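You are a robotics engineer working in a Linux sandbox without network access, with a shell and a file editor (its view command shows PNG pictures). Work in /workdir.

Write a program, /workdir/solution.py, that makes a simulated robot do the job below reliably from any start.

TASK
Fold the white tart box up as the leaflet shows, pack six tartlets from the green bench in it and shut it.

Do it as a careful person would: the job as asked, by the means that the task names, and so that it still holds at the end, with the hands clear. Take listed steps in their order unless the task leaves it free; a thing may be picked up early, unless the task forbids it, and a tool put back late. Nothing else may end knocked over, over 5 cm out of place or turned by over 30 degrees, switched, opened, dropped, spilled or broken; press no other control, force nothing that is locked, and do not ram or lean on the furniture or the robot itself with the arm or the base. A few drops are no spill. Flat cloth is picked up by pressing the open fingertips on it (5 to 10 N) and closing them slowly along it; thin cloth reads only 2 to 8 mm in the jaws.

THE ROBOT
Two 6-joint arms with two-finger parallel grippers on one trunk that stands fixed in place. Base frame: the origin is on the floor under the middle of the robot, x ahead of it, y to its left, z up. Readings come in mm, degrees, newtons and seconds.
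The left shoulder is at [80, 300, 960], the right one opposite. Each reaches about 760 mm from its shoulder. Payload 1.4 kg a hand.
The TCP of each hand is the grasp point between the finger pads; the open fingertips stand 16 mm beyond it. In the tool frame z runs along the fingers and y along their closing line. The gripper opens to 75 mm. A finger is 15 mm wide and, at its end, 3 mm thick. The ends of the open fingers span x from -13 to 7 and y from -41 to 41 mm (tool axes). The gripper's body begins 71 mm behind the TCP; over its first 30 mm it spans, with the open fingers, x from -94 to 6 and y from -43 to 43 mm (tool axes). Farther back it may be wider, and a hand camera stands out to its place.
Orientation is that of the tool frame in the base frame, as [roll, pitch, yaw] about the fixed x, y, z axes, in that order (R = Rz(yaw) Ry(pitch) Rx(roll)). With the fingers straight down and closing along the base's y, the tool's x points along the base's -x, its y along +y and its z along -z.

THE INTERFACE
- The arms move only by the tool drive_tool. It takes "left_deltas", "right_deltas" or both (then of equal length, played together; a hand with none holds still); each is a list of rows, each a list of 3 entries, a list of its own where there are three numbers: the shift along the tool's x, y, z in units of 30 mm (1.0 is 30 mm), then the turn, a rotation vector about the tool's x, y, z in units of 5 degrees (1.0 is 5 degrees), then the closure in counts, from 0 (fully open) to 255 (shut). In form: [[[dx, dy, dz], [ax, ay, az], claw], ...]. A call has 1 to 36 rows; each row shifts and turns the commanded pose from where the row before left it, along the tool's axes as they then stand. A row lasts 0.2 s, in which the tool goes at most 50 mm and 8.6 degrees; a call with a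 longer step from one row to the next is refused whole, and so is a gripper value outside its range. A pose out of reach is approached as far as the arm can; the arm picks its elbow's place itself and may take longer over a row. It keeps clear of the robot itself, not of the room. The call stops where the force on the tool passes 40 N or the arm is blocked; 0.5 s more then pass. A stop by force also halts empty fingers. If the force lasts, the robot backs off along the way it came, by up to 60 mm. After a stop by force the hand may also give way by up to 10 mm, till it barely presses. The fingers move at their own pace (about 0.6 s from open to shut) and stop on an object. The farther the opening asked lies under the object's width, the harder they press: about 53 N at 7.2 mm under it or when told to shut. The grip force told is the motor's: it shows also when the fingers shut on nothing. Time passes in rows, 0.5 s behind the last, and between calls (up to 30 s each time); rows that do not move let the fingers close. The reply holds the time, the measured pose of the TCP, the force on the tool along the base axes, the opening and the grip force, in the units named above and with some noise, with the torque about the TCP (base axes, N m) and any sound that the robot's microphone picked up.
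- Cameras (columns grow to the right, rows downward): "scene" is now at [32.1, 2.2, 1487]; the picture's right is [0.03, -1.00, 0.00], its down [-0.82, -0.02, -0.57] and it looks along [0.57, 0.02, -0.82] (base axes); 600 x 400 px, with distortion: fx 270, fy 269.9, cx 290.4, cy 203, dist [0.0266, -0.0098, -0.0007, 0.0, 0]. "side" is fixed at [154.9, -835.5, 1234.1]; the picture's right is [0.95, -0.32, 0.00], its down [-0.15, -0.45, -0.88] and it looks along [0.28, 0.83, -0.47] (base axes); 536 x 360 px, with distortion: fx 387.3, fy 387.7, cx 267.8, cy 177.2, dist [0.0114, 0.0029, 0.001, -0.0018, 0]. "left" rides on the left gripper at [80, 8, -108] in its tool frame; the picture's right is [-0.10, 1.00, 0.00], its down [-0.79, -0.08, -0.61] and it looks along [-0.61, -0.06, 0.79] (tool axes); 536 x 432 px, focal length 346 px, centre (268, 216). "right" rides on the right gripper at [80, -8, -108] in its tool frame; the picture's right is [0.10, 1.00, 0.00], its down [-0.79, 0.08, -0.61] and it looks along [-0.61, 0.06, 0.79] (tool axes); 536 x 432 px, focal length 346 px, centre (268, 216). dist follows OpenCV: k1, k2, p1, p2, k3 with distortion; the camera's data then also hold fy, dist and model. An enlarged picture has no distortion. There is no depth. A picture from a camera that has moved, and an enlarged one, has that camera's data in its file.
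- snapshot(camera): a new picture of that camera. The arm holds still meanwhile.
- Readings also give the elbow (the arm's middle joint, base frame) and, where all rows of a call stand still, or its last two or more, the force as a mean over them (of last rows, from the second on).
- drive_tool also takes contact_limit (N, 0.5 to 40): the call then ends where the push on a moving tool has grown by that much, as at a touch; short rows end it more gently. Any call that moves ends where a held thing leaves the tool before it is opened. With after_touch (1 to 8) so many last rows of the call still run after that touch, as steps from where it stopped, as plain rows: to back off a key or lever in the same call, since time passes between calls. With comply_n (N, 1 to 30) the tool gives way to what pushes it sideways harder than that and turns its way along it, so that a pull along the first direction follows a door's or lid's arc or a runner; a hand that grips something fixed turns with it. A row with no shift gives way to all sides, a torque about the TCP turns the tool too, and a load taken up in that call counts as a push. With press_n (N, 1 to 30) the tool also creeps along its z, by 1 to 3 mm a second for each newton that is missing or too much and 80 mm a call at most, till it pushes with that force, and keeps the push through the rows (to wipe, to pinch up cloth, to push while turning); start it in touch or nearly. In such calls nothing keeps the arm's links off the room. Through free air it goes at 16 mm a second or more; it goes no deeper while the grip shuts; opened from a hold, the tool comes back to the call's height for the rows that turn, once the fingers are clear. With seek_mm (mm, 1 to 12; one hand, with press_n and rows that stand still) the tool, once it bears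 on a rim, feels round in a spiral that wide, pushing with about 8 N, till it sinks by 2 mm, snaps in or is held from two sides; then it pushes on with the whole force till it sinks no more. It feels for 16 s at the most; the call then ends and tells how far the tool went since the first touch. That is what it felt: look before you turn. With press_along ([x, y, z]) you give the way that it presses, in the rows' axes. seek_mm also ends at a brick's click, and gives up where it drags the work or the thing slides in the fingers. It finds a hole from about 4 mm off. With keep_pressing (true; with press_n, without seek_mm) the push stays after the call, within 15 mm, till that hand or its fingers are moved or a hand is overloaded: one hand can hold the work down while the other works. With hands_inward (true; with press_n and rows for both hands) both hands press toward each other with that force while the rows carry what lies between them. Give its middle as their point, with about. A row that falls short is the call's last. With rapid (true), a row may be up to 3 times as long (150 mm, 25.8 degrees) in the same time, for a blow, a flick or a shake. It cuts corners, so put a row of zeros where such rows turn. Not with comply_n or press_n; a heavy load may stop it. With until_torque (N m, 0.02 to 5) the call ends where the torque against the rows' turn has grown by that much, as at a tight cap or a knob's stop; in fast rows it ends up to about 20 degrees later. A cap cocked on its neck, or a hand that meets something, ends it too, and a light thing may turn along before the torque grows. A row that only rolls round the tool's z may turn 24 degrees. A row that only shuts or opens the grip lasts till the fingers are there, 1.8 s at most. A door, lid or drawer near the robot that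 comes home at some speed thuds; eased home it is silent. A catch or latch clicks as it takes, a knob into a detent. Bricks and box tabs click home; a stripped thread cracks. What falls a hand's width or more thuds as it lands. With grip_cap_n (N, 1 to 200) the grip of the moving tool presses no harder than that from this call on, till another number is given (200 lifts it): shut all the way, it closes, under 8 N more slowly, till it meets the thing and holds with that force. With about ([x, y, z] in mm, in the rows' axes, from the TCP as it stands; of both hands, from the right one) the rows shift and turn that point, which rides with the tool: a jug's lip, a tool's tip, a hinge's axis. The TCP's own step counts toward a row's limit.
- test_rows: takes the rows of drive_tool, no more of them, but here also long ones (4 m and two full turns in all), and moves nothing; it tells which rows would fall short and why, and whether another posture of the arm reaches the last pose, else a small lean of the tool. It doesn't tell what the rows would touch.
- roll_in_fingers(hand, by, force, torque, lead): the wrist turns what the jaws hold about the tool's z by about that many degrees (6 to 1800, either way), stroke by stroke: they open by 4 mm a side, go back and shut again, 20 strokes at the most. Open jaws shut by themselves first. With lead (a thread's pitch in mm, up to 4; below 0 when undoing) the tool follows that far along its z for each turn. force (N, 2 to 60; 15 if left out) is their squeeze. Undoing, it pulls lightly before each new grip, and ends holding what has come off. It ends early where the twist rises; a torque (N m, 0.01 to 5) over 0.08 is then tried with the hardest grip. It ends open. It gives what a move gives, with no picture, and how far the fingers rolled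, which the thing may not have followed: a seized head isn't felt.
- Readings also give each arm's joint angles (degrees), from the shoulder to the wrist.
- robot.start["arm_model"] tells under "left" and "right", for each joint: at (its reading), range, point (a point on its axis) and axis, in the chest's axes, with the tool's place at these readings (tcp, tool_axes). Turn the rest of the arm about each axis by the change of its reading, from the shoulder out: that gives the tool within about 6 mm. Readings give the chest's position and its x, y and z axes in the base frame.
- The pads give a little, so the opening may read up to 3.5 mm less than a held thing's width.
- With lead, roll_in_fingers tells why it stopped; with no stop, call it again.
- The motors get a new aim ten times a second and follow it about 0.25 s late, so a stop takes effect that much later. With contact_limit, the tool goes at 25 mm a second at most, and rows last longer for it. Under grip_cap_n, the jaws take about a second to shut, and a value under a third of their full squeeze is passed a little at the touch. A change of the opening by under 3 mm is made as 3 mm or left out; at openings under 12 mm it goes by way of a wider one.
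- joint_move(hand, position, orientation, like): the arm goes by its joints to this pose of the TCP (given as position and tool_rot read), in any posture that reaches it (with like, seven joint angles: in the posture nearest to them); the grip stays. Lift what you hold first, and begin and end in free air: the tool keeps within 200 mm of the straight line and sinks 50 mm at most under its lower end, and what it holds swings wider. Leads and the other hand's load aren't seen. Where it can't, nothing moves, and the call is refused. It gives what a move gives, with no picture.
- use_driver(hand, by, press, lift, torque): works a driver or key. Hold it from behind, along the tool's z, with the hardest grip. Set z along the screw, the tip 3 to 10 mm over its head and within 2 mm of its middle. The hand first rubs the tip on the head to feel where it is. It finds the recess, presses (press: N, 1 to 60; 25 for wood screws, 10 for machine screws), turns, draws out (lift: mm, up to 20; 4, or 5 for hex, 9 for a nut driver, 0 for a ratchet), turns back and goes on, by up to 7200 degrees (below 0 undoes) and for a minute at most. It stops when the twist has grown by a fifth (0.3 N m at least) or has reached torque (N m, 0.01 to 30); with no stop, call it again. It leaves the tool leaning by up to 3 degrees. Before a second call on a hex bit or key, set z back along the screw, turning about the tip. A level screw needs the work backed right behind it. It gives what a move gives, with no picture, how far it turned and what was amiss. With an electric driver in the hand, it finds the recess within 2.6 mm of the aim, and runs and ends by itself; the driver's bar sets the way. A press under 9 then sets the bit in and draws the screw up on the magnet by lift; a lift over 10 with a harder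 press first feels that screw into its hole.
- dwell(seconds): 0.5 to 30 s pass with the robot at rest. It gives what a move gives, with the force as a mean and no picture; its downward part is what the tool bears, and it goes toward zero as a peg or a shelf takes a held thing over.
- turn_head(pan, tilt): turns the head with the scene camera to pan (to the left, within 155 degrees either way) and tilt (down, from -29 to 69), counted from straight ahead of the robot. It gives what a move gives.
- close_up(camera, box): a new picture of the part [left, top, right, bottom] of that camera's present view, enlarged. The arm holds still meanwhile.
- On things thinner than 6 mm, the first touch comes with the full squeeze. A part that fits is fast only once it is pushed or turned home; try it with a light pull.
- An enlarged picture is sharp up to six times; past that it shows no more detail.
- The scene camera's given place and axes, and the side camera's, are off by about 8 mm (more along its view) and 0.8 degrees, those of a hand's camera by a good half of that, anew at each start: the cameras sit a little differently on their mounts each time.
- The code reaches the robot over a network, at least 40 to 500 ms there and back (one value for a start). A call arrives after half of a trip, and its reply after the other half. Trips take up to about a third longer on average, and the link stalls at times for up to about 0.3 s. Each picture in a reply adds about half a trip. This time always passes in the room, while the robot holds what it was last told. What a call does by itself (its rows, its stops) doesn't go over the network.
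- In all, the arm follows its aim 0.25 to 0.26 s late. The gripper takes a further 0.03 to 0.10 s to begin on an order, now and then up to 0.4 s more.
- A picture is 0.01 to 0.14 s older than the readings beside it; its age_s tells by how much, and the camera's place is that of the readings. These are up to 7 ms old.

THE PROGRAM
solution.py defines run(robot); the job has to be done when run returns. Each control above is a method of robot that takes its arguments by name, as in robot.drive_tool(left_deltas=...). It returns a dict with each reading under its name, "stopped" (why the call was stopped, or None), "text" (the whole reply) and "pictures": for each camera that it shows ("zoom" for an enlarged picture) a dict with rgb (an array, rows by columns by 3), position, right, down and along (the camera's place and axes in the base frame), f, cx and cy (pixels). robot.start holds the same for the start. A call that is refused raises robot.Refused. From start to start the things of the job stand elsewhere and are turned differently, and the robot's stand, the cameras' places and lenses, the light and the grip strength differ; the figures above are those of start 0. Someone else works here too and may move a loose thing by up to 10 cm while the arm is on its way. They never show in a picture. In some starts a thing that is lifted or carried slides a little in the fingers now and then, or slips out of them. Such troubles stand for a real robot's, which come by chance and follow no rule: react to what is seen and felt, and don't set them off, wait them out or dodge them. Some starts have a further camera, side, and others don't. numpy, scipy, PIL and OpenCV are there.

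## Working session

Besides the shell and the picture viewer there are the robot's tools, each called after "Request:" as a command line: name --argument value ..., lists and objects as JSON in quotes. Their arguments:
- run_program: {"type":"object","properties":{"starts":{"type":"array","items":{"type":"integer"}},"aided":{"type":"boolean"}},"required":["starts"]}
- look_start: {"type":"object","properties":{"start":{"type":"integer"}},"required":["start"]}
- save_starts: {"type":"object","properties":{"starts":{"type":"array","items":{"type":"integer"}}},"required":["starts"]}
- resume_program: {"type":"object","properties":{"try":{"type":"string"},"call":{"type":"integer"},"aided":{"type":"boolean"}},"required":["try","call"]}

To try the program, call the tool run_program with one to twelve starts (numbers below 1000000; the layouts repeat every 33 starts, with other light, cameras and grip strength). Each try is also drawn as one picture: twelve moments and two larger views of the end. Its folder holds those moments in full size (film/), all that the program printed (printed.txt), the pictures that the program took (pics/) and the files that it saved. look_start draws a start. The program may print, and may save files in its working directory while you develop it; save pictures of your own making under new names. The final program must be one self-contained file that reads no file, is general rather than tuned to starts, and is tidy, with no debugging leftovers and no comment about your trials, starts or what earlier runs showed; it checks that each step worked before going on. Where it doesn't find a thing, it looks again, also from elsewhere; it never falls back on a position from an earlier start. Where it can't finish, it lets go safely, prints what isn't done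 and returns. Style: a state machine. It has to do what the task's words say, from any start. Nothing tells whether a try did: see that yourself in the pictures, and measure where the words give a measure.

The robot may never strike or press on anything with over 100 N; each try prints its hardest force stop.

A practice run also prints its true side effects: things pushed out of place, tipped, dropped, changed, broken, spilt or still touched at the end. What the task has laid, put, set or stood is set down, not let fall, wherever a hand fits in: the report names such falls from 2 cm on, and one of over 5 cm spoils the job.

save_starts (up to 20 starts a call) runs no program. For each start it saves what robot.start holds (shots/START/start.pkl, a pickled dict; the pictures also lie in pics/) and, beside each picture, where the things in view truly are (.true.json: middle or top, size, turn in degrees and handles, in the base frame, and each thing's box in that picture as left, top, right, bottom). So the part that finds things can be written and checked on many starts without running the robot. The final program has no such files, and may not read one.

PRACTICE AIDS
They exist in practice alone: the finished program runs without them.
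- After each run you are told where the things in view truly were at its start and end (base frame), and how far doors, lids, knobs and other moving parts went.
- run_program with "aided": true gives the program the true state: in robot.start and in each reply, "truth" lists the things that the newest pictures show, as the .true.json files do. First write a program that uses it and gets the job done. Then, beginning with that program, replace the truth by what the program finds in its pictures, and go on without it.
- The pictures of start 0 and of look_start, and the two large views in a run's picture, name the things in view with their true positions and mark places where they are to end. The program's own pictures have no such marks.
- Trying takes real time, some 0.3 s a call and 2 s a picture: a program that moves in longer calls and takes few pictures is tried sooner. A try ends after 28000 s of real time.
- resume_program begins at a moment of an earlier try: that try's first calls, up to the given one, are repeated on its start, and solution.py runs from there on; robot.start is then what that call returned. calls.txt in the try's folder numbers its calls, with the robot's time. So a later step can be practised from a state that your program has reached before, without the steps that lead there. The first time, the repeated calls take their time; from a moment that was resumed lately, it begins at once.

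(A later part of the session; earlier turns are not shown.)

```bash
cd /workdir; ls; ls src dev; wc -l src/* dev/*.py
```

```text
__pycache__
dev
m.png
m2.png
pics
runs
shots
solution.py
src
start0
dev:
ba.py
boxm.py
cal.py
cal2.py
e1.py
e2.py
e3.py
e4.py
e5.py
e6.py
exp_base.py
fitflat.py
fits.pkl
kin.py
lab.py
last.sh
lib.py
mk.sh
mkr.py
mont.py
off.py
rect.npy
rect.py
t.py
x.py
x0.py

src:
a_geom.py
b_box.py
c_rig.py
d_skills.py
  153 src/a_geom.py
   92 src/b_box.py
  247 src/c_rig.py
  307 src/d_skills.py
   18 dev/ba.py
   69 dev/boxm.py
   48 dev/cal.py
   38 dev/cal2.py
   24 dev/e1.py
   28 dev/e2.py
   24 dev/e3.py
   20 dev/e4.py
   97 dev/e5.py
  134 dev/e6.py
  143 dev/exp_base.py
   70 dev/fitflat.py
   17 dev/kin.py
   66 dev/lab.py
  129 dev/lib.py
    6 dev/mkr.py
   14 dev/mont.py
    5 dev/off.py
   35 dev/rect.py
   15 dev/t.py
    4 dev/x.py
   15 dev/x0.py
 1818 total
```

```bash
cd /workdir; cat src/a_geom.py src/b_box.py src/c_rig.py
```

```text
import cv2
import numpy as np
from scipy.optimize import least_squares
from scipy.spatial.transform import Rotation

# ------------------------------------------------------------------ poses (mm, degrees)

UP = np.array([0., 0., 1.])


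def unit(v):
    v = np.asarray(v, float)
    return v / np.sqrt(v @ v)


def cross(a, b):
    return np.array([a[1] * b[2] - a[2] * b[1], a[2] * b[0] - a[0] * b[2], a[0] * b[1] - a[1] * b[0]])


def cos(deg):
    return np.cos(np.radians(deg))


def sin(deg):
    return np.sin(np.radians(deg))


def bearing(v):
    return np.degrees(np.arctan2(v[1], v[0]))


def heading(deg):
    return np.array([cos(deg), sin(deg), 0.])


def wrap(deg):
    return (deg + 180) % 360 - 180


def from_rotvec(v):
    return cv2.Rodrigues(np.radians(np.array(v, float)))[0]


def rotvec(R):
    return np.degrees(Rotation.from_matrix(R).as_rotvec())


def turn(axis, deg):
    return from_rotvec(unit(axis) * deg)


def frame(z, x):
    z = unit(z)
    x = unit(np.asarray(x, float) - z * (z @ np.asarray(x, float)))
    return np.array([x, cross(z, x), z]).T


def pose(point, R):
    T = np.eye(4)
    T[:3, :3] = R
    T[:3, 3] = point
    return T


def shift(x=0., y=0., z=0.):
    return pose([x, y, z], np.eye(3))


def spin(axis, deg):
    return pose([0, 0, 0], turn(axis, deg))


def invert(T):
    return pose(-T[:3, :3].T @ T[:3, 3], T[:3, :3].T)


def apply(T, points):
    return np.asarray(points, float) @ T[:3, :3].T + T[:3, 3]


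def apart(A, B):
    """Distance and angle between two poses."""
    return np.linalg.norm(B[:3, 3] - A[:3, 3]), np.degrees(np.arccos(np.clip((np.sum(A[:3, :3] * B[:3, :3]) - 1) / 2, -1, 1)))


def blend(A, B, t):
    return pose(A[:3, 3] + t * (B[:3, 3] - A[:3, 3]), A[:3, :3] @ from_rotvec(t * rotvec(A[:3, :3].T @ B[:3, :3])))


# ------------------------------------------------------------------ the arms as their motors read them

SIGN = {'left': 1, 'right': -1}
LOWER = np.array([-148., -88, 25, -88, 2, -118])
UPPER = np.array([173., 118, 175, 88, 178, 118])
WRIST = np.array([-44., 0., -166.3])
UPPER_ARM, FOREARM, FOREARM_KINK, WRIST_LINK = 264., 252.2, 13.75, 74.
TIP = 16.


def arm_base(hand):
    return np.array([60., 300. * SIGN[hand], 960.])


def wrist_axes(sign, out, pitch, yaw):
    along = sin(pitch) * out + cos(pitch) * UP
    normal = sin(pitch) * UP - cos(pitch) * out
    return along, normal, turn(sign * normal, yaw - 90) @ frame(along, -normal)


def linkage(hand, q):
    """The tool's pose, and a point on each joint's axis with that axis."""
    sign = SIGN[hand]
    out = heading(-sign * q[0])
    side = cross(UP, out)
    along, normal, R = wrist_axes(sign, out, q[1] + q[2] + q[3], q[4])
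    R = R @ turn(UP, -sign * q[5])
    base = arm_base(hand)
    shoulder = base + 20 * out
    elbow = shoulder + UPPER_ARM * (sin(q[1]) * out + cos(q[1]) * UP)
    slope = q[1] + q[2] - FOREARM_KINK
    wrist = elbow + FOREARM * (sin(slope) * out + cos(slope) * UP)
    centre = wrist + WRIST_LINK * along
    return (pose(centre - R @ WRIST, R), np.array([base, shoulder, elbow, wrist, centre, centre]),
            np.array([-sign * UP, side, side, side, sign * normal, -sign * R[:, 2]]))


def forward(hand, q):
    return linkage(hand, q)[0]


def inverse(hand, T):
    """Joint angles for a pose; out of reach, the elbow's angle comes out negative."""
    sign, R = SIGN[hand], T[:3, :3]
    centre = apply(T, WRIST) - arm_base(hand)
    azimuth = bearing(centre)
    out = heading(azimuth)
    pitch = bearing([R[2, 2], R[:, 2] @ out]) % 360
    yaw = 90 + sign * np.degrees(np.arcsin(np.clip(R[:, 2] @ cross(UP, out), -1, 1)))
    along, _, unrolled = wrist_axes(sign, out, pitch, yaw)
    roll = -sign * bearing(unrolled.T @ R[:, 0])
    span = centre - 20 * out - WRIST_LINK * along
    length, slope = np.linalg.norm(span), bearing([span[2], span @ out])
    if length > UPPER_ARM + FOREARM:
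        return np.array([-sign * azimuth, slope, UPPER_ARM + FOREARM - length, 0, yaw, roll])
    bend = np.degrees(np.arccos(max((length ** 2 - UPPER_ARM ** 2 - FOREARM ** 2) / (2 * UPPER_ARM * FOREARM), -1)))
    lift = slope - bearing([UPPER_ARM + FOREARM * cos(bend), FOREARM * sin(bend)])
    return np.array([-sign * azimuth, lift, bend + FOREARM_KINK, pitch - lift - bend - FOREARM_KINK, yaw, roll])


def read_pose(reading, hand):
    return pose(reading[hand + '_position'], Rotation.from_euler('xyz', reading[hand + '_tool_rot'], degrees=True).as_matrix())


# ------------------------------------------------------------------ the box

BENCH = 750.
CARD = 2.75


def mirrored(half):
    return half + [(-x, y) for x, y in half[::-1]]


def one_side(tag, s):
    def flip(points):
        return [(s * x, y) for x, y in points]
    return {
        tag + ' side': ('floor', (s * 103.5, 0), (s, 0), flip([(103.5, -76.2), (152.1, -76.2), (152.1, 76), (103.5, 76)])),
        tag + ' front ear': (tag + ' side', (s * 103.5, -76.2), (0, -1),
                             flip([(106.5, -76.2), (106.5, -134.7), (140.3, -134.7), (150.2, -114.6), (150.2, -76.2)])),
        tag + ' back ear': (tag + ' side', (s * 103.5, 76), (0, 1),
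                            flip([(106.5, 76), (150.2, 76), (150.2, 111.8), (140.2, 131.9), (106.5, 131.9)])),
        tag + ' wing': ('lid', (s * 100, 200), (s, 0),
                        flip([(100, 134), (104.2, 135), (111.6, 137.5), (122.7, 149), (131.7, 162.8), (139.7, 178.7),
                              (139.7, 252.3), (100, 268)])),
    }


# The flat blank: x toward the robot, y toward the lid, the origin under the middle of the floor.
# name: (the panel it hangs on, a point of the crease, the way from the crease into the panel, outline)
PANELS = {
    'floor': (None, (0, 0), (1, 0), mirrored([(103.5, -79), (103.5, 79)])),
    'front wall': ('floor', (0, -79), (0, -1), mirrored([(105, -128.6), (105, -79)])),
    'wall top': ('front wall', (0, -128.6), (0, -1), mirrored([(101, -134.6), (101, -128.6)])),
    'inner wall': ('wall top', (0, -134.6), (0, -1),
                   mirrored([(39.5, -180.7), (41.5, -183.7), (72, -183.7), (73.5, -180.7), (97.9, -180.7), (101, -134.6)])),
    'back wall': ('floor', (0, 79), (0, 1), mirrored([(103.5, 79), (103.5, 128.6)])),
    'lid': ('back wall', (0, 128.6), (0, 1), mirrored([(100, 128.6), (100, 275.9)])),
    'flap': ('lid', (0, 275.9), (0, 1), mirrored([(93.8, 275.9), (82.6, 315)])),
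    **one_side('near', 1), **one_side('far', -1),
}

# A crease's frame on the flat blank: x points into the panel, y along the crease, z off the inner face.
CREASES = {name: pose([*point, CARD / 2], frame(UP, [*way, 0])) for name, (_, point, way, _) in PANELS.items()}
OUTLINES = {name: np.array([(x, y, CARD / 2) for x, y in panel[3]]) for name, panel in PANELS.items()}
WIDTHS = {name: apply(invert(CREASES[name]), OUTLINES[name])[:, 0].max() for name in PANELS}


def hanging_on(name):
    """A panel and all that moves with it."""
    return [name] + [other for child, panel in PANELS.items() if panel[0] == name for other in hanging_on(child)]


def scatter(name, spacing=14):
    """Points all over a panel of the flat blank."""
    outline = OUTLINES[name]
    rim = [np.linspace(a, b, int(np.linalg.norm(b - a) / spacing) + 1, endpoint=False)
           for a, b in zip(outline, np.roll(outline, -1, 0))]
    (x0, y0, _), (x1, y1, _) = outline.min(0), outline.max(0)
    inside = [(x, y, CARD / 2) for x in np.arange(x0, x1, spacing) for y in np.arange(y0, y1, spacing)
              if cv2.pointPolygonTest(outline[:, :2].astype(np.float32), (x, y), True) > spacing / 2]
    return np.vstack(rim + inside)


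SCATTER = {name: scatter(name) for name in PANELS}


class Box:
    """Where the blank lies and how far each of its creases is folded."""

    def __init__(self, place, angles=None):
        self.place = place
        self.angles = {**dict.fromkeys(PANELS, 0.), **(angles or {})}

    def bent(self, angles):
        return Box(self.place, {**self.angles, **angles})

    def crease(self, name):
        return self.panel(PANELS[name][0]) @ CREASES[name]

    def panel(self, name):
        """The motion that takes a panel from the flat blank to where it is."""
        if name == 'floor':
            return self.place
        return self.crease(name) @ spin([0, -1, 0], self.angles[name]) @ invert(CREASES[name])

    def points(self, spared=()):
        return np.vstack([apply(self.panel(name), SCATTER[name]) for name in PANELS if name not in spared])


def sprung(angle):
    """Where a crease comes to rest that was folded this far."""
    return max(0.6 * (angle - 14), 0)


# ------------------------------------------------------------------ moving the arms

OPEN = 75.
STIFFNESS = np.radians([80, 80, 80, 10, 10, 10])
FRICTION = {'left': [.35, .3, .45, 1.25, 1.15, .85], 'right': [.46, .3, .45, 1.35, .98, 1.02]}
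LOAD_FRICTION = np.array([0, 3.4, 2.4, 0, 0, 0]) / 1000
SAG = np.array([0, -.09, -.3, .03, -.05, 0])
DECK = np.array([162., 430., 895.])


class Setback(Exception):
    """A step did not go as planned."""


def hand_hull(width):
    """Corner points of the hand behind its fingertips; the last eight are the camera's."""
    finger = [(6, 26, -55), (6, 26, -71), (-97, 26, -71), (-97, 8, -58), (-56, 12, -40), (-56, 0, -40)]
    points = [(x, side * (width / 2 + y), z) for side in (1, -1) for x, y, z in finger]
    points += [(x, y, z) for x in (-94, 6) for y in (-43, 43) for z in (-71, -101)]
    points += [(-44 + 31 * cos(a), 31 * sin(a), z) for a in range(0, 360, 45) for z in (-135, -200)]
    points += [(80 + x, y, -108 + z) for x in (-18, 18) for y in (-24, 24) for z in (-18, 18)]
    return np.array(points, float)


def hand_balls(width):
    """Balls (x, y, z, radius) that cover the hand."""
    finger = [(-2, 2, 8, 9), (-8, 6, -10, 15), (-20, 9, -30, 25), (-25, 12, -55, 30), (-68, 10, -60, 26)]
    body = [(-20, 0, -88, 44), (-65, 0, -88, 44), (-100, 0, -105, 34), (-44, 0, -130, 42), (-44, 0, -166, 42),
            (40, 0, -108, 22), (82, 0, -108, 30)]
    return np.array([(x, side * (width / 2 + y), z, r) for side in (1, -1) for x, y, z, r in finger] + body, float)


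def gap_between(a, b):
    return (np.linalg.norm(a[:, None, :3] - b[:, :3], axis=2) - a[:, 3, None] - b[:, 3]).min()


def fingertips(point, x, z=(0, 0, -1)):
    """The tool's pose with the middle of its fingertips at this point."""
    return pose(point, frame(z, x)) @ shift(z=-TIP)


class Arm:
    """One arm: where its tool truly is, and the commands that make up for its soft, rubbing joints."""

    def __init__(self, hand, reading):
        self.hand = hand
        self.offsets = np.zeros(6)
        self.mount = np.eye(4)
        self.width = reading[hand + '_grip_width']
        self.read(reading)
        self.anchor(read_pose(reading, hand))

    def read(self, reading):
        self.joints = inverse(self.hand, read_pose(reading, self.hand))
        self.opening = reading[self.hand + '_grip_width']
        self.force = np.array(reading[self.hand + '_ft_force'])

    def anchor(self, command):
        """Starts afresh from a commanded pose that is known."""
        self.command = command
        self.goal = self.joints.copy()
        self.way = np.clip((inverse(self.hand, command) - self.joints - SAG) / self.band(self.joints), -1, 1)
        self.push = np.zeros(3)

    def place(self, q):
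        return self.mount @ forward(self.hand, q + self.offsets)

    def solve(self, T):
        return inverse(self.hand, invert(self.mount) @ T) - self.offsets

    @property
    def pose(self):
        return self.place(self.joints)

    @property
    def aim(self):
        return self.place(self.goal)

    def band(self, q):
        """How far each joint trails its command."""
        T, points, axes = linkage(self.hand, q)
        lever = apply(T, [-30, 0, -110]) - points
        return FRICTION[self.hand] + LOAD_FRICTION * np.abs(lever[:, 1] * axes[:, 0] - lever[:, 0] * axes[:, 1])

    def lead(self, T, push):
        """The command under which the tool moves on to T and pushes with this force at its fingertips."""
        q = self.solve(T)
        if min((q - LOWER).min(), (UPPER - q).min()) < 0.5:
            raise Setback('a pose is out of reach')
        self.way = np.clip(self.way + (q - self.goal) / .15, -1, 1)
        self.goal, self.push = q, push
        return forward(self.hand, np.clip(q + SAG + self.band(q) * self.way + self.give(q) @ push, LOWER - 15 * (LOWER == 25), UPPER))

    def give(self, q):
        """How far each joint gives per newton on the fingertips."""
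        tool, points, axes = linkage(self.hand, q)
        return np.cross(axes, apply(tool, [0, 0, TIP]) - points) / 1000 / STIFFNESS[:, None]

    def lag(self):
        """The further push that would bring the tool to its aim."""
        return np.linalg.lstsq(self.give(self.goal), self.goal - self.joints, rcond=None)[0]

    def balls(self, T, width):
        hand = hand_balls(width)
        hand[:, :3] = apply(T, hand[:, :3])
        _, shoulder, elbow, wrist, centre, _ = linkage(self.hand, self.solve(T))[1]
        links = np.vstack([(centre + wrist) / 2, np.linspace(wrist, elbow, 7), np.linspace(elbow, shoulder, 5)[1:]])
        return np.vstack([hand, np.c_[links, np.full(len(links), 46.)]])

    def sweep(self, poses, width):
        return np.vstack([self.balls(T, width) for T in poses])

    def room(self, T, width, obstacles=None):
        """A rough margin (degrees, or some mm) of a pose to the joints' limits, the robot, the bench and obstacles."""
        q = self.solve(T)
        room = min((q - LOWER).min(), (UPPER - q).min())
        if room < 0:
            return room
        hull = apply(T, hand_hull(width))
        deck = (np.abs(hull[:-8]) - DECK).max(1).min()
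        room = min(room, deck / 2 + 3, (hull[:, 2].min() - BENCH - CARD) / 2 + 2)
        if obstacles is None or room < 0:
            return room
        return min(room, gap_between(self.balls(T, width), obstacles) / 3 + 1)


class Rig:
    """The robot's two arms."""

    def __init__(self, robot):
        self.robot = robot
        self.reading = robot.start
        self.left, self.right = Arm('left', robot.start), Arm('right', robot.start)

    def other(self, arm):
        """Balls that cover the other arm."""
        other = self.left if arm is self.right else self.right
        return other.balls(other.aim, other.width)

    def take(self, reading):
        self.reading = reading
        self.left.read(reading)
        self.right.read(reading)

    def send(self, arm, commands, **options):
        """Drives through (commanded pose, opening) pairs."""
        steps = [(arm.command, 0)]
        for T, width in commands:
            start = steps[-1][0]
            distance, angle = apart(start, T)
            count = int(max(distance / 48, angle / 8.3)) + 1
            steps += [(blend(start, T, (i + 1) / count), width) for i in range(count)]
        for first in range(0, len(steps) - 1, 36):
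            part = steps[first:first + 37]
            rows = []
            for (A, _), (B, width) in zip(part, part[1:]):
                step = invert(A) @ B
                rows.append([(step[:3, 3] / 30).tolist(), (rotvec(step[:3, :3]) / 5).tolist(),
                             float(np.clip(255 * (1 - width / OPEN), 0, 255))])
            self.take(self.robot.drive_tool(**{arm.hand + '_deltas': rows}, **options))
            arm.command = part[-1][0]
            trouble = self.reading['stopped'] or ('out of reach' in self.reading['text'] and 'a row fell short')
            if trouble:
                arm.anchor(read_pose(self.reading, arm.hand))
                raise Setback(trouble)

    def move(self, arm, path, width=None, push=None, step=25, twist=6, rest=1, **options):
        """Takes the tool along true poses; an item of the path may also be (pose, opening) or (pose, opening, push)."""
        if width is not None:
            arm.width = width
        last = (arm.aim, arm.width, arm.push)
        points = []
        for item in path if isinstance(path, list) else [path]:
            T, opening, force = (*item, None)[:3] if isinstance(item, tuple) else (item, None, None)
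            opening = last[1] if opening is None else opening
            force = np.array(force if force is not None else last[2] if push is None else push, float)
            distance, angle = apart(last[0], T)
            count = int(max(distance / step, angle / twist, np.linalg.norm(force - last[2]) / 3) - 1e-6) + 1
            points += [(blend(last[0], T, t), last[1] + t * (opening - last[1]), last[2] + t * (force - last[2]))
                       for t in np.arange(1, count + 1) / count]
            last = (T, opening, force)
        before = (arm.goal, arm.way, arm.push)
        try:
            commands = [(arm.lead(T, force), opening) for T, opening, force in points]
        except Setback:
            arm.goal, arm.way, arm.push = before
            raise
        arm.width = last[1]
        self.send(arm, commands + commands[-1:] * rest, **options)

    def track(self, arm, path, most, **options):
        """Follows a path under a load, item by item, pushing as hard as the lag shows to be needed, up to most."""
        for item in path:
            push = arm.push + .8 * arm.lag()
            self.move(arm, [item], push=push * min(1, most / max(np.linalg.norm(push), 1e-6)), **options)

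    def jump(self, arm, T):
        """Goes by the joints to a pose in free air, which also makes the commanded pose known again."""
        q = arm.solve(T)
        command = forward(arm.hand, q)
        self.take(self.robot.joint_move(
            hand=arm.hand, position=command[:3, 3].tolist(), like=np.insert(q, 2, 0).tolist(),
            orientation=Rotation.from_matrix(command[:3, :3]).as_euler('xyz', degrees=True).tolist()))
        arm.anchor(command)

    def settle(self, arm, tries=2):
        """Works off what is left of the joints' lag in free air."""
        for _ in range(tries):
            error = arm.goal - arm.joints
            if np.abs(error / [1, 1, 1, 2, 2, 3]).max() < .12:
                return
            q = inverse(arm.hand, arm.command)
            onward = (error * arm.way > 0) & (np.abs(arm.way) > .9)
            back = ~onward & (np.abs(error) > .08)
            arm.way = np.where(back, np.sign(error), arm.way)
            q = np.where(back, arm.goal + SAG + .85 * arm.band(arm.goal) * arm.way, q + onward * error)
            T = forward(arm.hand, np.clip(q, LOWER - 15 * (LOWER == 25), UPPER))
            self.send(arm, [(blend(arm.command, T, .5), arm.width), (T, arm.width), (T, arm.width)])

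    def route(self, arm, corners):
        """Poses on the way through these, going evenly by the joints."""
        poses = []
        for A, B in zip(corners, corners[1:]):
            distance, angle = apart(A, B)
            count = int(max(distance / 32, angle / 6.5)) + 1
            poses += [arm.place(q) for q in np.linspace(arm.solve(A), arm.solve(B), count + 1)[1:]]
        return poses

    def travel(self, arm, T, width, things):
        """Goes through free air to T, clear of the other arm and of things (balls)."""
        obstacles = np.vstack([self.other(arm), things])
        start = arm.aim
        home = pose([290, 330 * SIGN[arm.hand], 960], frame(-UP, [-1, 0, 0]))
        widest = max(width, arm.width)
        needed = min(4, arm.room(start, widest, obstacles) - .5, arm.room(T, widest, obstacles) - .5)
        lifts = [(0, 0), (40, 0), (0, 40), (40, 40), (90, 40), (40, 90), (90, 90), (150, 90), (90, 150), (150, 150)]
        for via in [], [home]:
            for here, there in lifts:
                corners = [shift(z=here) @ start] * (here > 0) + via + [shift(z=there) @ T] * (there > 0) + [T]
                if min(arm.room(C, widest) for C in corners) < 1:
                    continue
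                poses = self.route(arm, [start] + corners)
                if all(arm.room(P, widest, obstacles) >= max(needed, 1) or apart(P, start)[0] < 20 for P in poses):
                    return self.move(arm, poses, width=width, push=(0, 0, 0), step=45, twist=8, rest=0, grip_cap_n=200)
        raise Setback('there is no clear way for the hand')
```

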